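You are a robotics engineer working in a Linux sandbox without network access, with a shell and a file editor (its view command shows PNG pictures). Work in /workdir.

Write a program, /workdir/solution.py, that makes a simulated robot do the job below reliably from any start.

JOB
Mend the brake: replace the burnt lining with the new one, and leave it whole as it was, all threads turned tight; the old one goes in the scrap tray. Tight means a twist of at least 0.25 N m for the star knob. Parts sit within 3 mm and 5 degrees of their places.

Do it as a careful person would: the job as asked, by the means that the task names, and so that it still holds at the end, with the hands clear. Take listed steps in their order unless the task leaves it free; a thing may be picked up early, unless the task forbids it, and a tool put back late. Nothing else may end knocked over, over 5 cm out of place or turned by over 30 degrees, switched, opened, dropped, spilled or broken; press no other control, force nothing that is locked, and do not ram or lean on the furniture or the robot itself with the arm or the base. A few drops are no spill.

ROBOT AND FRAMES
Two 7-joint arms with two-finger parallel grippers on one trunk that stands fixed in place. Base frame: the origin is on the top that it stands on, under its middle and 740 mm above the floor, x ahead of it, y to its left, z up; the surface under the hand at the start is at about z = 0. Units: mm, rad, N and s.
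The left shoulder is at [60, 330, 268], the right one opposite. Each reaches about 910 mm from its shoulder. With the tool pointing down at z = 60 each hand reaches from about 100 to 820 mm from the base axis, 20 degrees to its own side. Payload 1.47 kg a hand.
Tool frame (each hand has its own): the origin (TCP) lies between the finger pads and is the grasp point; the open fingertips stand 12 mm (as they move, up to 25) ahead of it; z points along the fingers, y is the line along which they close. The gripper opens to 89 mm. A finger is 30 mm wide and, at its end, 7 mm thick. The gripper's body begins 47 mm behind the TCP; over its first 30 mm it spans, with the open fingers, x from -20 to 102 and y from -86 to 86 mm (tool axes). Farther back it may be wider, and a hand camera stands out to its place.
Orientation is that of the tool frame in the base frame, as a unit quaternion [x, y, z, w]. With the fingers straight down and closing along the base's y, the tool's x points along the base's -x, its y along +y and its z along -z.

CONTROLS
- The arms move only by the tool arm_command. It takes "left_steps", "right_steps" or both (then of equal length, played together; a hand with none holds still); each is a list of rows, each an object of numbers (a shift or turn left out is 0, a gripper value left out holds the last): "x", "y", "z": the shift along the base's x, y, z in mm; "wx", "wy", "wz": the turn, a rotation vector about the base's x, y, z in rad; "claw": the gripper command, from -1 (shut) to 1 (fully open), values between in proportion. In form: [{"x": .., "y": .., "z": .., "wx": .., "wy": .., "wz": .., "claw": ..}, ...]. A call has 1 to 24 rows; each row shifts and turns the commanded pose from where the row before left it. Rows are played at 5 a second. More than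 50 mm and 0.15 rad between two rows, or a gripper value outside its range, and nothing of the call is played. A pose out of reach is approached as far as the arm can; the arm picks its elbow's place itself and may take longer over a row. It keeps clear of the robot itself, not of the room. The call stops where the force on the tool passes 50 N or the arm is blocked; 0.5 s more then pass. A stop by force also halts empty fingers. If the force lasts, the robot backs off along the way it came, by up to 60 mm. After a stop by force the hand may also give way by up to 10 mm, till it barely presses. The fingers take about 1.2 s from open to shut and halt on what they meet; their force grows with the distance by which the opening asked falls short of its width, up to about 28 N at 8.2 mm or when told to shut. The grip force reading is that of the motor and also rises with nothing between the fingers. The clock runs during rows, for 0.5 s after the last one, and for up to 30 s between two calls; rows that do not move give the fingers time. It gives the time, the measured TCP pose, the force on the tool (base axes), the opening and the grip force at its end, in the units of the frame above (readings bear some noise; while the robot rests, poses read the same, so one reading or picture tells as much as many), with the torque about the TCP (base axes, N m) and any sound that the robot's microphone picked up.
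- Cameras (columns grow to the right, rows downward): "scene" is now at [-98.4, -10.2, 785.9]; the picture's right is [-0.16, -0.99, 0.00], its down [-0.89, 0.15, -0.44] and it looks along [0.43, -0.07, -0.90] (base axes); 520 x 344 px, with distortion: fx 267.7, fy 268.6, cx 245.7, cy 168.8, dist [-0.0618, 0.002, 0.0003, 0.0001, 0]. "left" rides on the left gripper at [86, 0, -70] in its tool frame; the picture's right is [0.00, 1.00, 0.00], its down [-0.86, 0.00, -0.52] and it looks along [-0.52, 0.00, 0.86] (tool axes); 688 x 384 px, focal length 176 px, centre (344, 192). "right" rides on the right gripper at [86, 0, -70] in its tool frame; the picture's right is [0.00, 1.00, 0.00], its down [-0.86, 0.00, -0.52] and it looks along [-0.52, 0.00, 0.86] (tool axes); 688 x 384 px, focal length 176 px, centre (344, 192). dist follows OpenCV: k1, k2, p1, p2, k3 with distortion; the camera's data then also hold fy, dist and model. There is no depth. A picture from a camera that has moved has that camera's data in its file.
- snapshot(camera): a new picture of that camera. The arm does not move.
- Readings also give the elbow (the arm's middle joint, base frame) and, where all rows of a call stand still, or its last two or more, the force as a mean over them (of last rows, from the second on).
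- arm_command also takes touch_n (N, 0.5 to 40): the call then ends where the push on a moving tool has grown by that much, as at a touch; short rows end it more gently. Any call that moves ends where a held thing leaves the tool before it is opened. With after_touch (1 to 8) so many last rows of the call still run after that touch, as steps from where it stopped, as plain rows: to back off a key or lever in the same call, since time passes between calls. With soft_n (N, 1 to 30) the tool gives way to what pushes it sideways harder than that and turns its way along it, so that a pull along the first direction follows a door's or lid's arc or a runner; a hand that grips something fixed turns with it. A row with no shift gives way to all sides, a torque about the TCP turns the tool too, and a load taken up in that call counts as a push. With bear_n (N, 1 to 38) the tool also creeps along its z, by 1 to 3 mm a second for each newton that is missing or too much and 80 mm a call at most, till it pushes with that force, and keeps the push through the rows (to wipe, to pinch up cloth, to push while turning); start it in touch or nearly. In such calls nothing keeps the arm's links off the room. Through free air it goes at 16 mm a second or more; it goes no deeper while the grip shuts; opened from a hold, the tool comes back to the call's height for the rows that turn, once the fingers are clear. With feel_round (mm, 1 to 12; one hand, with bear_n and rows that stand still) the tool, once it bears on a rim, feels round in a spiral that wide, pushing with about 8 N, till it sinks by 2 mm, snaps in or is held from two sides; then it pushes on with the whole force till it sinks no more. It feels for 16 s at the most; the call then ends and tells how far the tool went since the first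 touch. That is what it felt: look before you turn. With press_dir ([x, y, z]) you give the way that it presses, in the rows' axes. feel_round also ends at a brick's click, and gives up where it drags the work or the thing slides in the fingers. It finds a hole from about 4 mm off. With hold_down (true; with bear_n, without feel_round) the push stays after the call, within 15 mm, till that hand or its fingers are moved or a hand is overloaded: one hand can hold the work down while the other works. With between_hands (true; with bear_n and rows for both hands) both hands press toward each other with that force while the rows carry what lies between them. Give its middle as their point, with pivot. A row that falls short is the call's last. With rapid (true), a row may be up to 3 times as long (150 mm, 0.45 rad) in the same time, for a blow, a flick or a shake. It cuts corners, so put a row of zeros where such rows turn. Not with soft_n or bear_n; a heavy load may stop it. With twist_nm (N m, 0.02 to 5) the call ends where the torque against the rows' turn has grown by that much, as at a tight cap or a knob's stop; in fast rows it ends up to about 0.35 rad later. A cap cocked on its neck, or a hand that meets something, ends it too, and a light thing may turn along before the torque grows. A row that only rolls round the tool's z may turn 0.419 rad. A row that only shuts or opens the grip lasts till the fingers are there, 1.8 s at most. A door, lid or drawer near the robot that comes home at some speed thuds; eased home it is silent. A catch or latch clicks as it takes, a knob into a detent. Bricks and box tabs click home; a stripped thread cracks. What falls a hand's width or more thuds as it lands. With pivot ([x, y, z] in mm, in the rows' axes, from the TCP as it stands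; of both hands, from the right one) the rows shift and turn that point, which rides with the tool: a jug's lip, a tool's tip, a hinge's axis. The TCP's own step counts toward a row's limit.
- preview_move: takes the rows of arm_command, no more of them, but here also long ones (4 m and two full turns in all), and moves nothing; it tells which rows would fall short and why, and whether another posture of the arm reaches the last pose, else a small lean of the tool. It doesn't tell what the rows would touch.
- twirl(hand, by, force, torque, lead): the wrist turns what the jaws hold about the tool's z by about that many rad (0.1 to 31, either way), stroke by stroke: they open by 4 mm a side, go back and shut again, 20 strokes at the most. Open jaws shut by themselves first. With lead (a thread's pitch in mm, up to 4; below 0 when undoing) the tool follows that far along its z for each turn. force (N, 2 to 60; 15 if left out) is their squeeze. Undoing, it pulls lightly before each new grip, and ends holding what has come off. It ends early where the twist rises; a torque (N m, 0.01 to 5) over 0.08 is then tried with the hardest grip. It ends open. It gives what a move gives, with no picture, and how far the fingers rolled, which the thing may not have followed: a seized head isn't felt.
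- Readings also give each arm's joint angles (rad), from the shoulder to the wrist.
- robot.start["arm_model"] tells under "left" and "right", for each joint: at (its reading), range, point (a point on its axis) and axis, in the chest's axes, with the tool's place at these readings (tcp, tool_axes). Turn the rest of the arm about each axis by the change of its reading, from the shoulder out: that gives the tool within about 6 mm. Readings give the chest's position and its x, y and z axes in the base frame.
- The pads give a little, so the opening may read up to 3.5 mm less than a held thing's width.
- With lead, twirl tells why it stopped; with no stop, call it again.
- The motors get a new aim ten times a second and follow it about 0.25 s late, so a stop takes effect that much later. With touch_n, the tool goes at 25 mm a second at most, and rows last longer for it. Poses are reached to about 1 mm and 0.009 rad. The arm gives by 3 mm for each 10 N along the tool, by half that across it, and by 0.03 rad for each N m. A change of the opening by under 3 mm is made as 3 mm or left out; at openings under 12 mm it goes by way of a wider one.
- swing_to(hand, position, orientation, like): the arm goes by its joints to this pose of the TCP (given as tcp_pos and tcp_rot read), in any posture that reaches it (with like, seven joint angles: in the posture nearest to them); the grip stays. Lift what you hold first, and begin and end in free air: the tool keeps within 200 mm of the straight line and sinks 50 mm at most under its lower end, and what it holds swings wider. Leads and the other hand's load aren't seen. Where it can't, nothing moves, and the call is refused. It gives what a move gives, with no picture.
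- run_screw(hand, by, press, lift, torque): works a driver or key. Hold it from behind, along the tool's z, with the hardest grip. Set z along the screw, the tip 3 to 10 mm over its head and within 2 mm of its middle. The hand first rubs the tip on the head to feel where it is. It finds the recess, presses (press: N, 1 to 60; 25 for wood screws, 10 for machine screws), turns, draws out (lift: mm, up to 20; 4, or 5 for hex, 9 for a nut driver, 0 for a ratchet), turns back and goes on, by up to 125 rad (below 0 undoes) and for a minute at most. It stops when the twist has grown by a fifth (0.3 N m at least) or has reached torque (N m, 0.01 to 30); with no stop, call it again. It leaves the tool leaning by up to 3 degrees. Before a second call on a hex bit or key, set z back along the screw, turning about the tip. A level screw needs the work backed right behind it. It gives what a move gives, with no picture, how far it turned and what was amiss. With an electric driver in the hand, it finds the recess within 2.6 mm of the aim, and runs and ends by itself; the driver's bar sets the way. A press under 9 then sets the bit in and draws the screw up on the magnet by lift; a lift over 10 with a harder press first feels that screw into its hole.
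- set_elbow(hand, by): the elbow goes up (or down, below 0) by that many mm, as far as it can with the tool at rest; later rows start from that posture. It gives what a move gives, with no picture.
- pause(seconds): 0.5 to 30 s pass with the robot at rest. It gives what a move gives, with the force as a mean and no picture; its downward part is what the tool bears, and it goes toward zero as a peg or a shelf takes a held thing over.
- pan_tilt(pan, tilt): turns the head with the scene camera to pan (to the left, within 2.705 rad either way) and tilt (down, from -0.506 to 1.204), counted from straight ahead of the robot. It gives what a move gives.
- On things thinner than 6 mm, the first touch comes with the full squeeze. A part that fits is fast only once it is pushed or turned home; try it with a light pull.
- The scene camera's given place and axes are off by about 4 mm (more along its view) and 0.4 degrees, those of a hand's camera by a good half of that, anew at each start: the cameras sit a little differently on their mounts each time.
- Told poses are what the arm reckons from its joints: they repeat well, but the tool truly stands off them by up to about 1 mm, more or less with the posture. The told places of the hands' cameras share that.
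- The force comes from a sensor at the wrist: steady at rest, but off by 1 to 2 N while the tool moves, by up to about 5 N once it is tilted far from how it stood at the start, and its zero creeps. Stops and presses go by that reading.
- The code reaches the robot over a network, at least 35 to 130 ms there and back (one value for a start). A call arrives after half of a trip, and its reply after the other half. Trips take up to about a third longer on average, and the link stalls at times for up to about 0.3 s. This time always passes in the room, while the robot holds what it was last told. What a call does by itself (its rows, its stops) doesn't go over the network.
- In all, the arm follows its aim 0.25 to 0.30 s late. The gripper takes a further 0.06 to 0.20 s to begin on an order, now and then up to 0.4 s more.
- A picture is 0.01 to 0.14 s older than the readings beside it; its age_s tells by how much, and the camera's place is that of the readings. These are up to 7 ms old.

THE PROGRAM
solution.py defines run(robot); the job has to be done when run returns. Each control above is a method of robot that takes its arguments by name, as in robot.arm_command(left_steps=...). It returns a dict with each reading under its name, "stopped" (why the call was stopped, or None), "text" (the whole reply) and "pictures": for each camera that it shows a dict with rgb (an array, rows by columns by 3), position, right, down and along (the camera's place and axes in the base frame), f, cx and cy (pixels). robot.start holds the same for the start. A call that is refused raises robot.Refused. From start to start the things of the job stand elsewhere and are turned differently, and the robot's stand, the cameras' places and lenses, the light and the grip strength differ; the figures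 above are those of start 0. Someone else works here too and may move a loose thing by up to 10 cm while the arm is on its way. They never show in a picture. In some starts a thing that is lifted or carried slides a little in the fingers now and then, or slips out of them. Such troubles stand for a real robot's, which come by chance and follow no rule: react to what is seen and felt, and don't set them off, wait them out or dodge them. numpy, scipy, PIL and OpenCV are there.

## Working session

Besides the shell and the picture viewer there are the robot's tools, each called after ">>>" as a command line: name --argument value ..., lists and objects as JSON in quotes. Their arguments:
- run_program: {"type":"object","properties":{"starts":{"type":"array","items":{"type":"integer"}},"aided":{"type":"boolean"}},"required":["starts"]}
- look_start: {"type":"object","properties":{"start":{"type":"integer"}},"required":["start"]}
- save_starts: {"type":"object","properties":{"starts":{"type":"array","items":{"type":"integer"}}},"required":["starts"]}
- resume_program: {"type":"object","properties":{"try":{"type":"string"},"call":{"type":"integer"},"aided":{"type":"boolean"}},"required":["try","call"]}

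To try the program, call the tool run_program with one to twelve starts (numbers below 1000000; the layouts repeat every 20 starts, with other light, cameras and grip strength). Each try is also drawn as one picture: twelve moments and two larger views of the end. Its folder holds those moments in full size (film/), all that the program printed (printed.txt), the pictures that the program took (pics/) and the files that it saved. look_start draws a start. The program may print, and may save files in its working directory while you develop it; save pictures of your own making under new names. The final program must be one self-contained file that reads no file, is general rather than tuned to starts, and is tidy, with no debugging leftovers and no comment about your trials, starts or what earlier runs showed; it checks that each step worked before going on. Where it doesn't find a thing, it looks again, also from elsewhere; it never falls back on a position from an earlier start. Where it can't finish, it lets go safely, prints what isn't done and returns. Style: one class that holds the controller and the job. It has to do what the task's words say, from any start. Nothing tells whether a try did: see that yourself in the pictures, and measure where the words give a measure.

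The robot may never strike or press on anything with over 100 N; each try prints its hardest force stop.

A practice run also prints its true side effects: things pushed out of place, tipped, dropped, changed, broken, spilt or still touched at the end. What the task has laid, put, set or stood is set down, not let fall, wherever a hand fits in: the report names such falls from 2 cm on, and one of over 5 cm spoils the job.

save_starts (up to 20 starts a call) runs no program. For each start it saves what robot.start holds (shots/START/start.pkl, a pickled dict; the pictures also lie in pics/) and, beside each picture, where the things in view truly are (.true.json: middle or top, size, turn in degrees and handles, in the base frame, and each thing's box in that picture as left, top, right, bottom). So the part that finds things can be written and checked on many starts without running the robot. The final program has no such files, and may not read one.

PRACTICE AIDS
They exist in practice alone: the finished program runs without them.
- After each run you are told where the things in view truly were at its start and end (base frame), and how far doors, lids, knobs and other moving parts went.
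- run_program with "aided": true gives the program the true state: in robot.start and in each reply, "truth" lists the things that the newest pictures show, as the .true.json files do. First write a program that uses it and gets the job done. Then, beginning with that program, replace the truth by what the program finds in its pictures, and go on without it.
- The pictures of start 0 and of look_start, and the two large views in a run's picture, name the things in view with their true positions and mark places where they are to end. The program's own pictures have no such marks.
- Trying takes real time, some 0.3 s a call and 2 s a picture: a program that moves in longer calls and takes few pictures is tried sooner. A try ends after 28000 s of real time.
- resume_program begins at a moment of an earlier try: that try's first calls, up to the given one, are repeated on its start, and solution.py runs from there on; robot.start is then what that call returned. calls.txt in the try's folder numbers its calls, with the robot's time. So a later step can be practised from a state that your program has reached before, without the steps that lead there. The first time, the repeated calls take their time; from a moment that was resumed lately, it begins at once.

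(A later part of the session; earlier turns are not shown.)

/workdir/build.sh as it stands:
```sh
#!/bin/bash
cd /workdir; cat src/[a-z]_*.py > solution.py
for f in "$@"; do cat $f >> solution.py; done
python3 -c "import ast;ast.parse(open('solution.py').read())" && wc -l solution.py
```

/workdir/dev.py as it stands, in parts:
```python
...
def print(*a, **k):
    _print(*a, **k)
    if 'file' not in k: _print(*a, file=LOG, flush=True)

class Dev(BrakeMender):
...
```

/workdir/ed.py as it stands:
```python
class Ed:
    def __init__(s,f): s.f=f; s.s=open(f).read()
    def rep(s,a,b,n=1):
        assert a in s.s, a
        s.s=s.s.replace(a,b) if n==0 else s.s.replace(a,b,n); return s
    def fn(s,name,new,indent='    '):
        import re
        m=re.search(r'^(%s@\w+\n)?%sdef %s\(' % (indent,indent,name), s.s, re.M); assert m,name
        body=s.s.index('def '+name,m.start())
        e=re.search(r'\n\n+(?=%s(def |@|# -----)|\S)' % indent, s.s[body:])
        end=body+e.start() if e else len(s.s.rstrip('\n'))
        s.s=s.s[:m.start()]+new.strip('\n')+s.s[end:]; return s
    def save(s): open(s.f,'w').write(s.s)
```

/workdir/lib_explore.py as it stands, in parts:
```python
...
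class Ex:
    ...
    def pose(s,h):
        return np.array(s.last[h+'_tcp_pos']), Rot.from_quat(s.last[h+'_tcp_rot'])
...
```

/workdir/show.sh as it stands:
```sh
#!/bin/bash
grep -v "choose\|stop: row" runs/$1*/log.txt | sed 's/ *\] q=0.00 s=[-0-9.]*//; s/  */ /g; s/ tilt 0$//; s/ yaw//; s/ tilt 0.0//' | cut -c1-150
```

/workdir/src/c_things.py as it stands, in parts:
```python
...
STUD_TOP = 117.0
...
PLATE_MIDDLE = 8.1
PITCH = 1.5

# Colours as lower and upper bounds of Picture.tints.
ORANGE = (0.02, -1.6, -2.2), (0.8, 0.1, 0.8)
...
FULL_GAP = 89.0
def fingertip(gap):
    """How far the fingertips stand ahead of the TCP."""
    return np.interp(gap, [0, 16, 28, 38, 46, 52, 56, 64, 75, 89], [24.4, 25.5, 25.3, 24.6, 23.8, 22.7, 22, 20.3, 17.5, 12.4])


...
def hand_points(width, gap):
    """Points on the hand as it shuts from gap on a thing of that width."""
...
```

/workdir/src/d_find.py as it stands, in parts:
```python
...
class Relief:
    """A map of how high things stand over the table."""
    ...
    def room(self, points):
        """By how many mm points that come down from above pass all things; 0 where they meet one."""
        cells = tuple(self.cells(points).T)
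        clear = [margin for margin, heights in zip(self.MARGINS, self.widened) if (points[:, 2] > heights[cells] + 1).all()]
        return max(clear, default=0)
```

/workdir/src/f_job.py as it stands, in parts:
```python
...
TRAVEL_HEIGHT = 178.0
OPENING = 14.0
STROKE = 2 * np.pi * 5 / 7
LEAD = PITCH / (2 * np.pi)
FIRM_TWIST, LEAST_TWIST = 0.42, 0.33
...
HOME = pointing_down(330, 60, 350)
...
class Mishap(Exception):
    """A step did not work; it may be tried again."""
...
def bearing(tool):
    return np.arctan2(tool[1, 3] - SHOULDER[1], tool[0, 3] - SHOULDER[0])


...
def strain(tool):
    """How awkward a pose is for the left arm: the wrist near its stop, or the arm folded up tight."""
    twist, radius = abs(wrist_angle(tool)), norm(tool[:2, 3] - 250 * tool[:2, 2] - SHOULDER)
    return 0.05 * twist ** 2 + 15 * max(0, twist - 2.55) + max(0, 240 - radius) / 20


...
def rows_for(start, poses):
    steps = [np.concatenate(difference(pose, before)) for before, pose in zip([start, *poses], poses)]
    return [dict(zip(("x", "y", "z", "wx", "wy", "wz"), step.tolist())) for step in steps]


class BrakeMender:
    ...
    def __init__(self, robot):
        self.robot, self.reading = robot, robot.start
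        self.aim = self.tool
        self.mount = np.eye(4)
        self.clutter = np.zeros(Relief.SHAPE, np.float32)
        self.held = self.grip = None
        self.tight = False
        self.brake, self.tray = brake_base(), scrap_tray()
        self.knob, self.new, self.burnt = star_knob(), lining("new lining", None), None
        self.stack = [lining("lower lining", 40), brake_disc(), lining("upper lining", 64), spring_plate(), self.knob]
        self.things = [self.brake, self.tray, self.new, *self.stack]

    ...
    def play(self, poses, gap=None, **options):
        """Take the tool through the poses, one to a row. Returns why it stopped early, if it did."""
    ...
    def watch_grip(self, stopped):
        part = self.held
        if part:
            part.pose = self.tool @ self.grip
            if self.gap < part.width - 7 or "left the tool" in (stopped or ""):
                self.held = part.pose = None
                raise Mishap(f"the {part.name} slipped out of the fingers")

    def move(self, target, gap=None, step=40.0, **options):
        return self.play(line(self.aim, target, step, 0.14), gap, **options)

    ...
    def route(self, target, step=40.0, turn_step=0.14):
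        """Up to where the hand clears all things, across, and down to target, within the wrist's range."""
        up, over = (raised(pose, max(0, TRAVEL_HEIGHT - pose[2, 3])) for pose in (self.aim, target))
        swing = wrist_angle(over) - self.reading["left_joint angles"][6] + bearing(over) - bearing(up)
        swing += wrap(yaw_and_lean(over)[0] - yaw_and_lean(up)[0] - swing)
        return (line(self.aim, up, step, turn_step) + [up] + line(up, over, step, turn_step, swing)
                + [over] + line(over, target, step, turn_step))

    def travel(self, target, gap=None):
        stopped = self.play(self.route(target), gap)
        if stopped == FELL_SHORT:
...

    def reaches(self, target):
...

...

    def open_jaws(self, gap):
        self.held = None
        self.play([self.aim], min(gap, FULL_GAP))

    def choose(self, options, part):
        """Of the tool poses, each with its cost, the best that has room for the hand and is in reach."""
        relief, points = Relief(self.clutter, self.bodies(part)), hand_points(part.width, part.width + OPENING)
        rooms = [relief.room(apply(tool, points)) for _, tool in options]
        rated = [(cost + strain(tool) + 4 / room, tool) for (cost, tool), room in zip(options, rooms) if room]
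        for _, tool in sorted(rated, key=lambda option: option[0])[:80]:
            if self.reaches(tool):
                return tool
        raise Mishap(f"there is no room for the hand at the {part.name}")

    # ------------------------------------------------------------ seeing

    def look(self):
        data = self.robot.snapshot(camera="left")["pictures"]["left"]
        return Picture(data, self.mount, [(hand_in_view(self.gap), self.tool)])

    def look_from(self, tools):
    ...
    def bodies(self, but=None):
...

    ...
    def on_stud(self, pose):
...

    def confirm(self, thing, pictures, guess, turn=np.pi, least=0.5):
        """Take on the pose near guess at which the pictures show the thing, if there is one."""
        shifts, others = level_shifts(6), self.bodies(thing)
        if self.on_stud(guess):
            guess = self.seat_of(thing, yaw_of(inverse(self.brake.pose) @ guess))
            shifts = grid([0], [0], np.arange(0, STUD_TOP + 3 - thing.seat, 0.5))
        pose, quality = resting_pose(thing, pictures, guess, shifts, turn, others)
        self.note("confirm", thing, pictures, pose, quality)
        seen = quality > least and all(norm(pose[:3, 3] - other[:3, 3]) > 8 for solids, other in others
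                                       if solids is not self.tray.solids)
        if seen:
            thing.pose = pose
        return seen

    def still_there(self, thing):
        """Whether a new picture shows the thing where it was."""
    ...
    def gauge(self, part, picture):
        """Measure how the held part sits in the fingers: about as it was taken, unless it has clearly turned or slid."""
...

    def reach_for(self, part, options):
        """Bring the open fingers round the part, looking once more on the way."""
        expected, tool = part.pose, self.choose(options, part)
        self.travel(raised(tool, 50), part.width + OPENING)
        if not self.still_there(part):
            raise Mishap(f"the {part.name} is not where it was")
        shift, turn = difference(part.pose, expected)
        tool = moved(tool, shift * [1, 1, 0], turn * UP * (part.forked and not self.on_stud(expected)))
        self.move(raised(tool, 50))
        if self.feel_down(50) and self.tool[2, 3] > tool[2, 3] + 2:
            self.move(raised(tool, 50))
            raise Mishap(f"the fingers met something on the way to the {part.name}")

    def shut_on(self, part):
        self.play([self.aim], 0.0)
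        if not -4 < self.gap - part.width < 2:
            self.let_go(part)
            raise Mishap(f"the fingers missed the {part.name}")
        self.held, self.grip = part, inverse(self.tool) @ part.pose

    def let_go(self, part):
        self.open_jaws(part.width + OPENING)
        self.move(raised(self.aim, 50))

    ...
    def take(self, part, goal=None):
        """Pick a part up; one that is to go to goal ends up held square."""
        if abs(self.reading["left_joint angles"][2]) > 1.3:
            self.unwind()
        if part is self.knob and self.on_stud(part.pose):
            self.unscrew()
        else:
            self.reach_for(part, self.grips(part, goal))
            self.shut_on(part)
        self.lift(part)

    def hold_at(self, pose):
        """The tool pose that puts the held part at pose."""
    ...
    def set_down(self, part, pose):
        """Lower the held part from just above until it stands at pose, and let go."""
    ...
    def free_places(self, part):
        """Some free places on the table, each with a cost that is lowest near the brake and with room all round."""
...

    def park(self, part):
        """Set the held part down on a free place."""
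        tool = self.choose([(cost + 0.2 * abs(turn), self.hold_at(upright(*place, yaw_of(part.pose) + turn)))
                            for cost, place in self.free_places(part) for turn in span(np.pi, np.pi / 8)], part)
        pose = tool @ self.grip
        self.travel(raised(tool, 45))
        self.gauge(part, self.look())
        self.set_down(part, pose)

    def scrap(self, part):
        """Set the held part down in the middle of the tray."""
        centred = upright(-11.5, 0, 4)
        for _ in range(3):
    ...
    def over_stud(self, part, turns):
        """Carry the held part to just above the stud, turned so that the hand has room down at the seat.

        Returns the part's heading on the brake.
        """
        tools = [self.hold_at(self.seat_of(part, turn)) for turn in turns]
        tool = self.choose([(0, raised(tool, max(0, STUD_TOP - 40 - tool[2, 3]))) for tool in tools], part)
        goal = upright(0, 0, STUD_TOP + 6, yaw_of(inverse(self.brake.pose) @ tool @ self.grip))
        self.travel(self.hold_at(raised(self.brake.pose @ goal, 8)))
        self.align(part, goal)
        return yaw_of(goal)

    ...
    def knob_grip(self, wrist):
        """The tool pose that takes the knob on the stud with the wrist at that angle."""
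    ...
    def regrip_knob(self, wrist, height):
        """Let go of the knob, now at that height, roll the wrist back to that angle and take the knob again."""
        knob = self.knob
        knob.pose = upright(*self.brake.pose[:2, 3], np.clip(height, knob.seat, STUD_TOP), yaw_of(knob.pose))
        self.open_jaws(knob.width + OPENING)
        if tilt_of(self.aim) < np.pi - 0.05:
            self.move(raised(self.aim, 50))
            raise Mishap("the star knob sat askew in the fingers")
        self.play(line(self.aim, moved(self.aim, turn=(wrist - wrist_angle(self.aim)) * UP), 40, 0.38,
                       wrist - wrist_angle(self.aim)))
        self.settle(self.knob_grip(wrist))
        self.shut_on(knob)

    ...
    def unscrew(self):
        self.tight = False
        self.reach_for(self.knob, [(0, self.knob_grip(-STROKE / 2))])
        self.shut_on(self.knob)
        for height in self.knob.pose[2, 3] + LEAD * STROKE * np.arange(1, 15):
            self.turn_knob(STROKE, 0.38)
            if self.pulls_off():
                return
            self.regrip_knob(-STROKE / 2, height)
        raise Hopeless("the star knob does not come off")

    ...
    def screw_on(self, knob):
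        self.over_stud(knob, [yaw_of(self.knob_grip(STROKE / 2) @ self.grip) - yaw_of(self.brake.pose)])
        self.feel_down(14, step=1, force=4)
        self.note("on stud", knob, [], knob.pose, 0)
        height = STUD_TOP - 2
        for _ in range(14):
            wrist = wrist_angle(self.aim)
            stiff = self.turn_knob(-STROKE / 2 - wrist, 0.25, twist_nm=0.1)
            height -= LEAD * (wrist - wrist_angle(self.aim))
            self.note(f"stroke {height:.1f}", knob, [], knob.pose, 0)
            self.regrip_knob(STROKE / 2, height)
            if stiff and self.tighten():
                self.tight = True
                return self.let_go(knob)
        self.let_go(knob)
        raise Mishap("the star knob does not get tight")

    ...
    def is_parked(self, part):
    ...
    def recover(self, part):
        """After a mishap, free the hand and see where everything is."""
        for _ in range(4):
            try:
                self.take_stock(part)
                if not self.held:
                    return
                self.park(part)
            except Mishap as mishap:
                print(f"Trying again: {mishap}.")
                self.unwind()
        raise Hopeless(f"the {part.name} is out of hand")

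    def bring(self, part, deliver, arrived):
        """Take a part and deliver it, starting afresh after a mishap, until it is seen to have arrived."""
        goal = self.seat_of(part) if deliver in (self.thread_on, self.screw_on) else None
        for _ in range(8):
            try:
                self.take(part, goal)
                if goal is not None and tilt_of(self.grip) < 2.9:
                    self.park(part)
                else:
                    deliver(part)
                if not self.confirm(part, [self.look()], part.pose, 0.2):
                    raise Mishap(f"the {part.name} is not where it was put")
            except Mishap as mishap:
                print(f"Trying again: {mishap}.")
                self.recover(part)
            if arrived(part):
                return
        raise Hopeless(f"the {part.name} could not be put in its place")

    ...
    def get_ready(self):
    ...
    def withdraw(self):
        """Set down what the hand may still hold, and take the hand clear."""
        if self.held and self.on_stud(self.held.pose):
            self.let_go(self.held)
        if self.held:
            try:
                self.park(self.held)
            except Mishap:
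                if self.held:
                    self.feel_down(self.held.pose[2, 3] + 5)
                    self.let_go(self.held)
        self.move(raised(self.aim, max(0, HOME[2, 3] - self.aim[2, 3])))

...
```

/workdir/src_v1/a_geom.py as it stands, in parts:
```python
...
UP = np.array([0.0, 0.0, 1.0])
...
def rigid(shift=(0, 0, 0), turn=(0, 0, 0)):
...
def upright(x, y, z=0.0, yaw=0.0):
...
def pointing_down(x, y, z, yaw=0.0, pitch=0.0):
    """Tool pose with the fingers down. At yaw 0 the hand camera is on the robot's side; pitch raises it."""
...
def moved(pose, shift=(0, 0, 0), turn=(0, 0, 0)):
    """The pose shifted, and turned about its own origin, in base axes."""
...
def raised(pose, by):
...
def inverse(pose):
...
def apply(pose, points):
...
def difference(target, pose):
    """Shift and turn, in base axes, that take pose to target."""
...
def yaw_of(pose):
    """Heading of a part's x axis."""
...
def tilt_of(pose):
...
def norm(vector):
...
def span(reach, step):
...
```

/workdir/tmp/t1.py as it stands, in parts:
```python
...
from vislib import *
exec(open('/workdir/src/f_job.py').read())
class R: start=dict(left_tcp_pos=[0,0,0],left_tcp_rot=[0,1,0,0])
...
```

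```bash
cd /workdir && python3 - <<'E'
from ed import Ed
e=Ed('src/c_things.py')
e.rep("PITCH = 1.5\n","PITCH = 1.5\nFORK_WIDTH, FORK_MIDDLE = 20.0, 41.0\n")
e.save()
e=Ed('src/f_job.py')
e.rep('''        self.held = self.grip = None
''','''        self.held = self.grip = self.width = None
        self.choice, self.bad_choices = None, []
''')
e.rep("if self.gap < part.width - 7 or","if self.gap < self.width - 7 or")
e.fn('choose','''
    def choose(self, options, part):
        """Of the tool poses, each with its cost, the best that has room for the hand and is in reach."""
        def drawback(tool):
            offs = [difference(tool, other) for other in self.bad_choices]
            return strain(tool) + sum(norm(shift) < 20 and norm(turn) < 0.3 for shift, turn in offs)

        relief, points = Relief(self.clutter, self.bodies(part)), hand_points(self.width, self.width + OPENING)
        rooms = [relief.room(apply(tool, points)) for _, tool in options]
        rated = [(cost + drawback(tool) + 4 / room, tool) for (cost, tool), room in zip(options, rooms) if room]
        for _, tool in sorted(rated, key=lambda option: option[0])[:80]:
            if self.reaches(tool):
                self.choice = tool
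                return tool
        raise Mishap(f"there is no room for the hand at the {part.name}")
''')
e.rep('''        if seen:
            thing.pose = pose
''','''        if seen:
            thing.pose = pose
            if self.on_stud(pose) and abs(pose[2, 3] - thing.seat) < 2.5:
                pose[2, 3] = thing.seat
''')
e.fn('grips','''
    def grips(self, part, spots, goal=None):
        """Tool poses, each with its cost, whose fingers shut along y on one of the spots, given in the part's frame."""
        options = []
        for pitch in (0, 0.35, -0.35, 0.52, -0.52, 0.65, 0.8):
            beyond = min(15 * np.cos(pitch), 3.3 / max(np.tan(abs(pitch)), 0.01))
            side = np.sign(pitch) or 1
            corner = rigid((15 * side, 0, -fingertip(self.width)))
            for spot in spots:
                grip = spot @ pointing_down(beyond * side, 0, part.band[0] + 1.8, 0, pitch) @ corner
                cost = (pitch != 0) * (2 + 3 * abs(pitch))
                if part.period > 1:
                    cost += 0.4 * abs(np.sin(2 * yaw_of(spot)))
                if part.forked and goal is not None:
                    cost += 0.4 * (spot[0, 0] > 0) + (pitch == 0) * min(strain(goal @ grip), 2)
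                options.append((cost, part.pose @ grip))
        return options

    def best_grip(self, part, goal):
        """The tool pose that takes the part across its rim or, with no room for that, across its fork."""
        twists = [twist for twist in np.radians(np.arange(0, 360, 7.5)) if not part.forked or abs(np.sin(twist)) < 0.52]
        try:
            return self.choose(self.grips(part, [upright(0, 0, 0, twist) for twist in twists], goal), part)
        except Mishap:
            if not part.forked or self.on_stud(part.pose):
                raise
        self.width = FORK_WIDTH
        return self.choose(self.grips(part, [upright(FORK_MIDDLE, 0, 0, twist) for twist in (0, np.pi)]), part)
''')
e.rep('''    def reach_for(self, part, options):
        """Bring the open fingers round the part, looking once more on the way."""
        expected, tool = part.pose, self.choose(options, part)
        self.travel(raised(tool, 50), part.width + OPENING)
''','''    def reach_for(self, part, tool):
        """Bring the open fingers round the part, looking once more on the way."""
        expected = part.pose
        self.travel(raised(tool, 50), self.width + OPENING)
''')
e.rep('''        shift, turn = difference(part.pose, expected)
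        tool = moved(tool, shift * [1, 1, 0], turn * UP * (part.forked and not self.on_stud(expected)))
''','''        shift, turn = difference(part.pose, expected)
        tool = moved(expected, shift * [1, 1, 0], turn * UP * (part.forked and not self.on_stud(expected))) @ inverse(expected) @ tool
''')
e.rep("if not -4 < self.gap - part.width < 2:","if not -4 < self.gap - self.width < 2:")
e.rep('''        self.open_jaws(part.width + OPENING)
        self.move(raised(self.aim, 50))''','''        self.open_jaws()
        self.move(raised(self.aim, 50))''')
e.rep("self.open_jaws(knob.width + OPENING)","self.open_jaws()")
e.fn('open_jaws','''
    def open_jaws(self):
        self.held = None
        self.play([self.aim], self.width + OPENING)
''')
e.rep("def let_go(self, part):","def let_go(self):")
e.rep("self.let_go(part)","self.let_go()",0)
e.rep("self.let_go(knob)","self.let_go()",0)
e.rep("self.let_go(self.held)","self.let_go()",0)
e.rep('''        """Pick a part up; one that is to go to goal ends up held square."""
''','''        """Pick a part up, if possible in a way that suits its goal."""
        self.width = part.width
''')
e.rep("self.reach_for(part, self.grips(part, goal))","self.reach_for(part, self.best_grip(part, goal))")
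e.rep("self.reach_for(self.knob, [(0, self.knob_grip(-STROKE / 2))])","self.reach_for(self.knob, self.choose([(0, self.knob_grip(-STROKE / 2))], self.knob))")
e.rep("if goal is not None and tilt_of(self.grip) < 2.9:","if goal is not None and (tilt_of(self.grip) < 2.9 or self.width != part.width):")
e.rep('''                print(f"Trying again: {mishap}.")
                self.recover(part)''','''                print(f"Trying again: {mishap}.")
                self.bad_choices.append(self.choice)
                self.recover(part)''')
e.rep("self.choice, self.bad_choices = None, []","self.choice, self.bad_choices = HOME, []")
e.rep("max(0, STUD_TOP - 40 - tool[2, 3])","max(3, STUD_TOP - 40 - tool[2, 3])")
e.save()
E
./build.sh dev.py
```

```text
1464 solution.py
```

>>> run_program --starts '[19,39]' --aided true

```text
start 19: the program ran to its end; ended at 599 s after 354 calls; force stops 0; side effects: none; picture: runs/029_start19/film.png
truly, at the start (base frame, mm): lining middle [403.0, 138.0, 6.0], turned -35.0 degrees; brake disc middle [310.0, 150.0, 58.0], turned -90.0 degrees; lining middle [322.0, 150.0, 69.0], turned -90.0 degrees; spring plate middle [310.0, 150.0, 91.0], turned -90.0 degrees; star knob middle [310.0, 150.0, 119.0], turned -90.0 degrees; burnt lining middle [322.0, 150.0, 46.0], turned -90.0 degrees; scrap top [301.0, -140.0, 4.0], turned -114.0 degrees; brake leaflet middle [640.0, 201.0, 133.0], turned -77.0 degrees; scrap tray middle [301.0, -140.0, 13.0], turned -114.0 degrees
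truly, at the end (base frame, mm): lining middle [321.0, 150.0, 46.0], turned -90.0 degrees; brake disc middle [310.0, 150.0, 57.0], turned -91.0 degrees; lining middle [322.0, 150.0, 69.0], turned -90.0 degrees; spring plate middle [310.0, 149.0, 91.0], turned -133.0 degrees; star knob middle [310.0, 150.0, 119.0], turned 153.0 degrees; burnt lining middle [300.0, -140.0, 10.0], turned 179.0 degrees; scrap top [301.0, -140.0, 4.0], turned -114.0 degrees; brake leaflet middle [640.0, 201.0, 133.0], turned -77.0 degrees
Trying again: the fingers missed the star knob.
The brake is mended.
mount [-2.51  0.67  3.13] [-0.2  -0.06  0.05] pictures 55 cpu 49

start 39: the program ran to its end; ended at 555 s after 335 calls; force stops 0; side effects: none; picture: runs/029_start39/film.png
truly, at the start (base frame, mm): lining middle [403.0, 138.0, 6.0], turned -35.0 degrees; brake disc middle [310.0, 150.0, 58.0], turned -90.0 degrees; lining middle [322.0, 150.0, 69.0], turned -90.0 degrees; spring plate middle [310.0, 150.0, 91.0], turned -90.0 degrees; star knob middle [310.0, 150.0, 119.0], turned -90.0 degrees; burnt lining middle [322.0, 150.0, 46.0], turned -90.0 degrees; scrap top [301.0, -140.0, 4.0], turned -114.0 degrees; brake leaflet middle [640.0, 201.0, 133.0], turned -77.0 degrees; scrap tray middle [301.0, -140.0, 13.0], turned -114.0 degrees
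truly, at the end (base frame, mm): lining middle [321.0, 150.0, 46.0], turned -90.0 degrees; brake disc middle [310.0, 150.0, 57.0], turned -90.0 degrees; lining middle [322.0, 150.0, 69.0], turned -90.0 degrees; spring plate middle [311.0, 149.0, 91.0], turned -66.0 degrees; star knob middle [310.0, 150.0, 119.0], turned 75.0 degrees; burnt lining middle [300.0, -140.0, 10.0], turned -135.0 degrees; scrap top [301.0, -140.0, 4.0], turned -114.0 degrees; brake leaflet middle [640.0, 201.0, 133.0], turned -77.0 degrees
The brake is mended.
mount [ 0.19  3.67 -2.05] [ 0.24  0.   -0.  ] pictures 49 cpu 46
```

```bash
cd /workdir && ./show.sh 029_start19 | grep -A26 "TAKE new lining" | head -34; ./show.sh 029_start19 | grep -B4 -A8 "missed"; cp solution.py tmp/sol_029.py
```

```text
 293.6 TAKE new lining
 301.6 confirm new lining [29] q=0.77 s=-0.0 [396.5 129.6 0. ] 55.1 | err [0.1 1. 0. ] 0.1
 308.6 PARK new lining
 312.0 gauge new lining [30] q=0.83 s=-0.0 [442.4 150.8 45.3] 76.6 tilt 0.2 | err [0. 1. 0.3] -0.4
 316.7 down new lining [ [442.4 150.1 -0.1] 77.4 | err [-0.2 1.3 -0.1] -0.6 tilt 0 F [0.1, 0.4, 0.5] T [-0.01, 0.02, 0.0]
 318.9 confirm new lining [31] q=0.83 s=0.1 [442.2 149.3 -0. ] 77.2 | err [-0.4 0.5 -0. ] -0.8
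 318.9 TAKE new lining
 322.2 confirm new lining [32] q=0.81 s=0.1 [442.5 149.1 -0. ] 77.4 | err [-0.1 0.3 -0. ] -0.6
 330.0 THREAD_ON new lining
 334.2 gauge new lining [33] q=0.83 s=-0.2 [310. 150.1 131. ] 0.2 tilt 0.3 | err [-0.5 0.1 -0. ] 0.2
 334.2 base brake [33] q=0.76 s=0.0 [310.1 150.4 -0. ] -0.3
 336.4 aligned new lining [ [310.1 150.1 122.4] -0.3 tilt 0.3 | err [-0.4 0.1 -0.1] -0.3 tilt 0 F [0.2, 0.3, -0.5] T [-0.03, 0.03, 0.01]
 339.4 gauge new lining [34] q=0.77 s=-0.0 [310.1 150.2 75. ] -0.3 tilt 0.3 | err [-0.4 0.2 -0. ] -0.3
 339.4 base brake [34] q=0.61 s=0.0 [310.2 150.5 -0. ] -0.3
 340.7 aligned new lining [ [310. 150.6 74.2] -0.3 tilt 0.3 | err [ 0.5 0.6 -0.3] -0.3 tilt 0 F [0.1, 0.3, -0.5] T [-0.02, 0.01, 0.0]
 344.1 down new lining [ [309.6 150.9 47.2] -0.3 tilt 0.3 | err [ 0.1 0.9 -0.3] -0.3 tilt 0 F [0.1, 0.1, -0.4] T [0.01, 0.02, 0.01]
 346.4 confirm new lining [35] q=0.80 s=0.2 [310.3 151.2 41.5] -0.4 | err [0.8 1.2 1.5] -0.4
 346.4 TAKE brake disc
 350.7 confirm brake disc [36] q=0.98 s=-0.0 [411.1 30.2 -0. ] -1.0 | err [ 0.1 1.2 -0. ] -2.0
 359.1 THREAD_ON brake disc
 362.0 gauge brake disc [37] q=0.92 s=-0.1 [310.2 150.4 132.1] 2.5 tilt 0.1 | err [1.2 0.4 0.1] 0.5
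 362.0 base brake [37] q=0.87 s=0.0 [310.2 150.5 -0. ] -0.3
 363.3 aligned brake disc [ [310.3 150.6 122.1] -0.4 tilt 0.3 | err [1.3 0.6 0.1] 0.6 tilt 0 F [0.1, 0.0, -1.9] T [0.02, 0.02, 0.01]
 366.3 gauge brake disc [38] q=0.89 s=0.0 [309.4 150.4 75.7] -0.7 tilt 0.2 | err [0.4 0.4 0.2] 0.3
 366.3 base brake [38] q=0.63 s=0.0 [310.3 150.6 -0. ] -0.3
 369.4 aligned brake disc [ [311. 150.1 74.6] -0.2 tilt 0.6 | err [1. 1.1 0.1] 0.8 tilt 1 F [0.2, 0.2, -1.8] T [-0.01, 0.02, 0.02]
 371.1 down brake disc [ [310.9 150.1 68.8] -0.2 tilt 0.5 | err [0.9 0.1 0.3] 0.8 tilt 1 F [0.2, 0.1, -1.6] T [-0.01, 0.03, 0.01]
 372.1 gauge brake disc [39] q=0.87 s=0.0 [310.9 150.1 74.4] -0.4 tilt 0.6 | err [0.9 0.1 0.4] 0.6 tilt 1
 372.1 base brake [39] q=0.58 s=0.0 [310.2 150.5 -0. ] -0.3
 373.4 aligned brake disc [ [310.4 150.2 74.7] -0.4 tilt 0.3 | err [0.4 0.2 0.2] 0.6 tilt 0 F [0.1, 0.1, -1.7] T [0.01, 0.01, 0.0]
 376.9 down brake disc [ [310.7 150.1 51.1] -0.4 tilt 0.2 | err [0.7 0.1 0.1] 0.6 tilt 0 F [0.4, 0.5, -1.1] T [-0.03, 0.03, 0.01]
 379.1 confirm brake disc [40] q=0.91 s=-0.0 [310.1 150.4 51. ] 1.4 | err [0.1 0.4 0. ] 2.4
 379.1 TAKE upper lining
 427.7 down spring plate [ [309.8 149.6 75.1] -45.9 tilt 0.1 | err [-0.2 0.6 0.1] -0.0 tilt 0 F [-1.1, 1.0, 3.1] T [0.04, 0.08, 0.01]
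 430.4 confirm spring plate [47] q=0.75 s=-0.2 [310.2 149.8 75. ] -44.2 | err [0.2 0.8 0. ] -0.0
 430.4 TAKE star knob
 435.1 confirm star knob [48] q=0.85 s=-0.1 [327. 282.2 0. ] -104.2 | err [0. 0.2 0. ] -0.2
Trying again: the fingers missed the star knob.
 444.1 TAKE_STOCK star knob
 451.4 confirm star knob [49, 50] q=0.01 s=-0.0 [321.1 283. 0. ] -105.9 | err [66.1 38. 0. ] -2.9
 451.4 SEARCH star knob
 451.4 sighting star knob [49, 50] q=0.95 s=0.0 [254.6 245.1 -0. ] -0.4 | err [-0.4 0.1 -0. ] -0.2
 451.4 sighting star knob [49, 50] q=0.88 s=0.0 [258.7 35.4 -0. ] 27.0 | err [ 3.7 -209.6 -0. ] -24.3
 451.4 sighting star knob [49, 50] q=0.42 s=0.0 [108. 298.5 0. ] -5.6 | err [-147. 53.5 0. ] -5.5
 451.4 sighting star knob [49, 50] q=0.42 s=0.0 [125.4 332.4 -0. ] 21.6 | err [-129.6 87.4 -0. ] 21.7
 459.2 confirm star knob [51, 52] q=0.90 s=0.0 [254.8 245.2 -0. ] -0.8 | err [-0.2 0.2 -0. ] -0.7
```

```bash
cd /workdir && python3 - <<'E'
from ed import Ed
e=Ed('src/f_job.py')
e.fn('grips','''
    def pinch(self, spot, pitch):
        """The tool pose at that pitch whose fingers shut along the spot's y, reaching down to just above the spot."""
        beyond = min(15 * np.cos(pitch), 3.3 / max(np.tan(abs(pitch)), 0.01))
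        side = np.sign(pitch) or 1
        return spot @ pointing_down(beyond * side, 0, 1.8, 0, pitch) @ rigid((15 * side, 0, -fingertip(self.width)))

    def grips(self, part, offset, twists, goal=None):
        """Tool poses, each with its cost, that take the part at that offset toward its fork, in any of the twists."""
        options = []
        for pitch in (0, 0.35, -0.35, 0.52, -0.52, 0.65, 0.8):
            for twist in twists:
                grip = self.pinch(upright(offset, 0, part.band[0], twist), pitch)
                cost = (pitch != 0) * (2 + 3 * abs(pitch))
                if part.period > 1:
                    cost += 0.4 * abs(np.sin(2 * twist))
                if part.forked and goal is not None:
                    cost += 0.4 * (np.cos(twist) > 0) + (pitch == 0) * min(strain(goal @ grip), 2)
                options.append((cost, part.pose @ grip))
        return options

    def righting_grips(self, part):
        """Tool poses, each with its cost, that take a toppled part so that raising the camera's side rights it."""
        x, y, z = apply(part.pose, np.mean(part.band) * UP)
        tilt = tilt_of(part.pose)
        yaws = span(np.pi, 0.2) if tilt > 2.9 else [np.arctan2(-part.pose[1, 2], -part.pose[0, 2])]
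        return [(4 * max(0, pitch + tilt - 1.7) + abs(pitch), self.pinch(upright(x, y, max(z - 9, 0), yaw), pitch))
                for yaw in yaws for pitch in (0, -0.3, -0.52, 0.35)]
''')
e.fn('best_grip','''
    def best_grip(self, part, goal):
        """The tool pose that takes the part across its rim or, with no room for that, across its fork."""
        if tilt_of(part.pose) > 0.9:
            return self.choose(self.righting_grips(part), part)
        twists = [twist for twist in np.radians(np.arange(0, 360, 7.5)) if not part.forked or abs(np.sin(twist)) < 0.52]
        try:
            return self.choose(self.grips(part, 0, twists, goal), part)
        except Mishap:
            if not part.forked or self.on_stud(part.pose):
                raise
        self.width = FORK_WIDTH
        return self.choose(self.grips(part, FORK_MIDDLE, (0, np.pi)), part)
''')
e.fn('park','''
    def park(self, part):
        """Set the held part down on a free place, as nearly upright as the hand can lean."""
        attitude = rigid(turn=-max(0, np.pi - tilt_of(self.grip) - MOST_LEAN) * self.grip[1, :3])
        attitude[2, 3] = -apply(attitude, part.rim)[:, 2].min()
        tool = self.choose([(cost + 0.2 * abs(turn), self.hold_at(upright(*place, yaw_of(part.pose) + turn) @ attitude))
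                            for cost, place in self.free_places(part) for turn in span(np.pi, np.pi / 8)], part)
        pose = tool @ self.grip
        self.travel(raised(tool, 45))
        self.gauge(part, self.look())
        self.set_down(part, pose)
''')
e.rep("OPENING = 14.0\n","OPENING = 14.0\nMOST_LEAN = 1.0\n")
e.save()
E
cat > dev2.py <<'E'


# ---- drop harness
def run(robot):
    d = Dev(robot); t0 = time.process_time()
    rng = np.random.default_rng(int(abs(robot.start['left_tcp_pos'][0] * 1000 + robot.start['pictures']['left']['rgb'].sum())) % 10000)
    try:
        d.get_ready()
        spring = d.stack[3]
        for part in (d.knob, spring):
            d.bring(part, d.park, d.is_parked)
        for k in range(NDROPS):
            part = (d.knob, spring)[k % 2]
            try:
                d.take(part)
                here = d.tool
                goal = d.brake.pose[:3, 3] + rng.normal(0, 15, 3) * [1, 1, 0]
                target = moved(here, np.r_[goal[:2] - here[:2, 3], 178 - here[2, 3]])
                if PITCHED:
                    target = pointing_down(*here[:2, 3], 130, bearing(here) + np.pi, rng.uniform(*PITCHED))
                    d.travel(target)
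                    d.held = None
                    d.play([d.aim], d.width + OPENING)
                else:
                    poses = d.route(target)
                    rows = rows_for(d.aim, poses)
                    at = rng.integers(1, len(rows))
                    rows[at]['claw'] = float(2 * (d.width + 3) / FULL_GAP - 1)
                    d.reading = robot.arm_command(left_steps=rows); d.aim = d.tool
                d.held = part.pose = None
                d.reading = robot.pause(seconds=1)
                d.look()
                t = [t for t in d.truth if t['name'] == part.name]
                print('DROP', part.name, d.tool[:3, 3], [(x.get('centre'), x.get('tilt')) for x in t])
                d.recover(part)
                print('  found', part.pose[:3, 3], round(np.degrees(tilt_of(part.pose))))
                if not d.is_parked(part):
                    d.bring(part, d.park, d.is_parked)
                    t = [t for t in d.truth if t['name'] == part.name]
                    print('  righted', part.pose[:3, 3], [(x.get('centre'), x.get('tilt')) for x in t])
            except Mishap as m:
                print('MISHAP', m); d.recover(part)
    except Exception:
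        print(traceback.format_exc()[-600:])
    print('pictures', Dev.count, 'cpu', round(time.process_time() - t0))
NDROPS = 8
PITCHED = None
E
./build.sh dev.py dev2.py
```

```text
1527 solution.py
```

>>> run_program --starts '[41,47,49,46]' --aided true

```text
start 41: the program ran to its end; ended at 355 s after 192 calls; force stops 0; side effects: none; picture: runs/030_start41/film.png
truly, at the start (base frame, mm): lining middle [279.0, 207.0, 6.0], turned 61.0 degrees; brake disc middle [310.0, 50.0, 58.0], turned -90.0 degrees; lining middle [322.0, 50.0, 69.0], turned -90.0 degrees; spring plate middle [310.0, 50.0, 91.0], turned -90.0 degrees; star knob middle [310.0, 50.0, 119.0], turned -90.0 degrees; burnt lining middle [322.0, 50.0, 46.0], turned -90.0 degrees; scrap top [454.0, -218.0, 4.0], turned -73.0 degrees; brake leaflet middle [642.0, 112.0, 133.0], turned -104.0 degrees; scrap tray middle [454.0, -218.0, 13.0], turned -73.0 degrees
truly, at the end (base frame, mm): lining middle [279.0, 207.0, 6.0], turned 61.0 degrees; brake disc middle [310.0, 50.0, 58.0], turned -90.0 degrees; lining middle [322.0, 50.0, 70.0], turned -90.0 degrees; spring plate middle [200.0, -38.0, 16.0], turned -90.0 degrees; star knob middle [122.0, 7.0, 12.0], turned 73.0 degrees; burnt lining middle [322.0, 50.0, 46.0], turned -90.0 degrees; scrap top [454.0, -218.0, 4.0], turned -73.0 degrees; scrap tray middle [454.0, -218.0, 13.0], turned -73.0 degrees; brake leaflet middle [642.0, 112.0, 133.0], turned -104.0 degrees
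DROP star knob [278.   40.2 177.7] [([122.0, 7.0, 12.0], 180)]
t)
    ~~~~~~~~~~~~~~~^^^^^^
  File "solution.py", line 1468, in method
    return getattr(BrakeMender, name)(self, *a, **k)
           ~~~~~~~~~~~~~~~~~~~~~~~~~~^^^^^^^^^^^^^^^
  File "solution.py", line 999, in take_stock
    self.search(thing, pictures)
    ~~~~~~~~~~~^^^^^^^^^^^^^^^^^
  File "solution.py", line 1468, in method
    return getattr(BrakeMender, name)(self, *a, **k)
           ~~~~~~~~~~~~~~~~~~~~~~~~~~^^^^^^^^^^^^^^^
  File "solution.py", line 979, in search
    raise Hopeless(f"the {thing.name} is nowhere to be seen")
<run_path>.Hopeless: the star knob is nowhere to be seen

pictures 39 cpu 78

start 47: the program ran to its end; ended at 417 s after 322 calls; force stops 0; side effects: none; picture: runs/030_start47/film.png
truly, at the start (base frame, mm): lining middle [283.0, 294.0, 6.0], turned -123.0 degrees; brake disc middle [310.0, 50.0, 58.0], turned -90.0 degrees; lining middle [322.0, 50.0, 69.0], turned -90.0 degrees; spring plate middle [310.0, 50.0, 91.0], turned -90.0 degrees; star knob middle [310.0, 50.0, 119.0], turned -90.0 degrees; burnt lining middle [322.0, 50.0, 46.0], turned -90.0 degrees; scrap top [301.0, -167.0, 4.0], turned -109.0 degrees; scrap tray middle [301.0, -167.0, 13.0], turned -109.0 degrees; brake leaflet middle [560.0, 54.0, 133.0], turned -98.0 degrees
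truly, at the end (base frame, mm): lining middle [283.0, 294.0, 6.0], turned -123.0 degrees; brake disc middle [310.0, 50.0, 58.0], turned -90.0 degrees; lining middle [322.0, 50.0, 70.0], turned -90.0 degrees; spring plate middle [190.0, 49.0, 16.0], turned -93.0 degrees; star knob middle [351.0, 322.0, 12.0], turned 144.0 degrees; burnt lining middle [322.0, 50.0, 46.0], turned -90.0 degrees; scrap top [301.0, -167.0, 4.0], turned -109.0 degrees; scrap tray middle [301.0, -167.0, 13.0], turned -109.0 degrees; brake leaflet middle [560.0, 54.0, 133.0], turned -98.0 degrees
DROP star knob [293.3  40.7 178.5] [([351.0, 322.0, 12.0], 180)]
  found [126.39 308.93  -0.  ] 0
DROP spring plate [308.7  46.4 178.4] [([190.0, 49.0, 16.0], 0)]
  found [191.02  48.23   0.  ] 0
MISHAP there is no room for the hand at the star knob
t)
    ~~~~~~~~~~~~~~~^^^^^^
  File "solution.py", line 1468, in method
    return getattr(BrakeMender, name)(self, *a, **k)
           ~~~~~~~~~~~~~~~~~~~~~~~~~~^^^^^^^^^^^^^^^
  File "solution.py", line 999, in take_stock
    self.search(thing, pictures)
    ~~~~~~~~~~~^^^^^^^^^^^^^^^^^
  File "solution.py", line 1468, in method
    return getattr(BrakeMender, name)(self, *a, **k)
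           ~~~~~~~~~~~~~~~~~~~~~~~~~~^^^^^^^^^^^^^^^
  File "solution.py", line 979, in search
    raise Hopeless(f"the {thing.name} is nowhere to be seen")
<run_path>.Hopeless: the star knob is nowhere to be seen

pictures 55 cpu 78

start 49: the program ran to its end; ended at 468 s after 278 calls; force stops 0; side effects: none; picture: runs/030_start49/film.png
truly, at the start (base frame, mm): lining middle [307.0, 268.0, 6.0], turned 83.0 degrees; brake disc middle [310.0, 100.0, 58.0], turned -90.0 degrees; lining middle [322.0, 100.0, 69.0], turned -90.0 degrees; spring plate middle [310.0, 100.0, 91.0], turned -90.0 degrees; star knob middle [310.0, 100.0, 119.0], turned -90.0 degrees; burnt lining middle [322.0, 100.0, 46.0], turned -90.0 degrees; scrap top [226.0, -163.0, 4.0], turned -123.0 degrees; brake leaflet middle [556.0, 127.0, 133.0], turned -92.0 degrees; scrap tray middle [226.0, -163.0, 13.0], turned -123.0 degrees
truly, at the end (base frame, mm): lining middle [307.0, 268.0, 6.0], turned 83.0 degrees; brake disc middle [310.0, 100.0, 58.0], turned -90.0 degrees; lining middle [321.0, 100.0, 70.0], turned -90.0 degrees; spring plate middle [285.0, 312.0, 20.0], turned -103.0 degrees; star knob middle [309.0, -32.0, 12.0], turned 140.0 degrees; burnt lining middle [322.0, 100.0, 46.0], turned -90.0 degrees; scrap top [226.0, -163.0, 4.0], turned -123.0 degrees; brake leaflet middle [556.0, 127.0, 133.0], turned -92.0 degrees; scrap tray middle [226.0, -163.0, 13.0], turned -123.0 degrees
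DROP star knob [307.1  80.9 177.9] [([327.0, -24.0, 12.0], 0)]
  found [327.26 -23.28  -0.02] 0
DROP spring plate [315.3 120.2 178.1] [([198.0, 11.0, 16.0], 0)]
  found [197.78  11.68  -0.01] 0
DROP star knob [314.8 112.3 178.6] [([386.0, 136.0, 13.0], 7)]
  found [387.29 136.03   3.69] 0
  righted [309.52 -31.88   0.01] [([309.0, -32.0, 12.0], 0)]
DROP spring plate [310.  116.4 178.4] [([285.0, 313.0, 20.0], 109)]
    ~~~~~~~~~~~~~~~^^^^^^
  File "solution.py", line 1468, in method
    return getattr(BrakeMender, name)(self, *a, **k)
           ~~~~~~~~~~~~~~~~~~~~~~~~~~^^^^^^^^^^^^^^^
  File "solution.py", line 999, in take_stock
    self.search(thing, pictures)
    ~~~~~~~~~~~^^^^^^^^^^^^^^^^^
  File "solution.py", line 1468, in method
    return getattr(BrakeMender, name)(self, *a, **k)
           ~~~~~~~~~~~~~~~~~~~~~~~~~~^^^^^^^^^^^^^^^
  File "solution.py", line 979, in search
    raise Hopeless(f"the {thing.name} is nowhere to be seen")
<run_path>.Hopeless: the spring plate is nowhere to be seen

pictures 62 cpu 81

start 46: the program ran to its end; ended at 444 s after 267 calls; force stops 0; side effects: none; picture: runs/030_start46/film.png
truly, at the start (base frame, mm): lining middle [406.0, 141.0, 6.0], turned -40.0 degrees; brake disc middle [260.0, 0.0, 58.0], turned -90.0 degrees; lining middle [272.0, 0.0, 69.0], turned -90.0 degrees; spring plate middle [260.0, 0.0, 91.0], turned -90.0 degrees; star knob middle [260.0, 0.0, 119.0], turned -90.0 degrees; burnt lining middle [272.0, 0.0, 46.0], turned -90.0 degrees; scrap top [227.0, -278.0, 4.0], turned -80.0 degrees; scrap tray middle [227.0, -278.0, 13.0], turned -80.0 degrees; brake leaflet middle [616.0, -17.0, 133.0], turned -89.0 degrees
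truly, at the end (base frame, mm): lining middle [406.0, 141.0, 6.0], turned -40.0 degrees; brake disc middle [260.0, 0.0, 58.0], turned -90.0 degrees; lining middle [272.0, -1.0, 70.0], turned -89.0 degrees; spring plate middle [254.0, -133.0, 16.0], turned -87.0 degrees; star knob middle [473.0, 113.0, 16.0], turned -151.0 degrees; burnt lining middle [272.0, 0.0, 46.0], turned -90.0 degrees; scrap top [227.0, -278.0, 4.0], turned -80.0 degrees; brake leaflet middle [616.0, -17.0, 133.0], turned -89.0 degrees; scrap tray middle [227.0, -278.0, 13.0], turned -80.0 degrees
DROP star knob [233.5  -8.7 178.1] [([473.0, 113.0, 16.0], 37)]
  found [343.84  16.74  25.46] 92
Trying again: there is no room for the hand at the star knob.
Trying again: there is no room for the hand at the star knob.
Trying again: there is no room for the hand at the star knob.
Trying again: there is no room for the hand at the star knob.
Trying again: there is no room for the hand at the star knob.
Trying again: there is no room for the hand at the star knob.
Trying again: there is no room for the hand at the star knob.
Trying again: there is no room for the hand at the star knob.
Traceback (most recent call last):
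  File "solution.py", line 1518, in run
    d.bring(part, d.park, d.is_parked)
    ~~~~~~~^^^^^^^^^^^^^^^^^^^^^^^^^^^
  File "solution.py", line 1349, in bring
    raise Hopeless(f"the {part.name} could not be put in its place")
<run_path>.Hopeless: the star knob could not be put in its place

pictures 63 cpu 92
```

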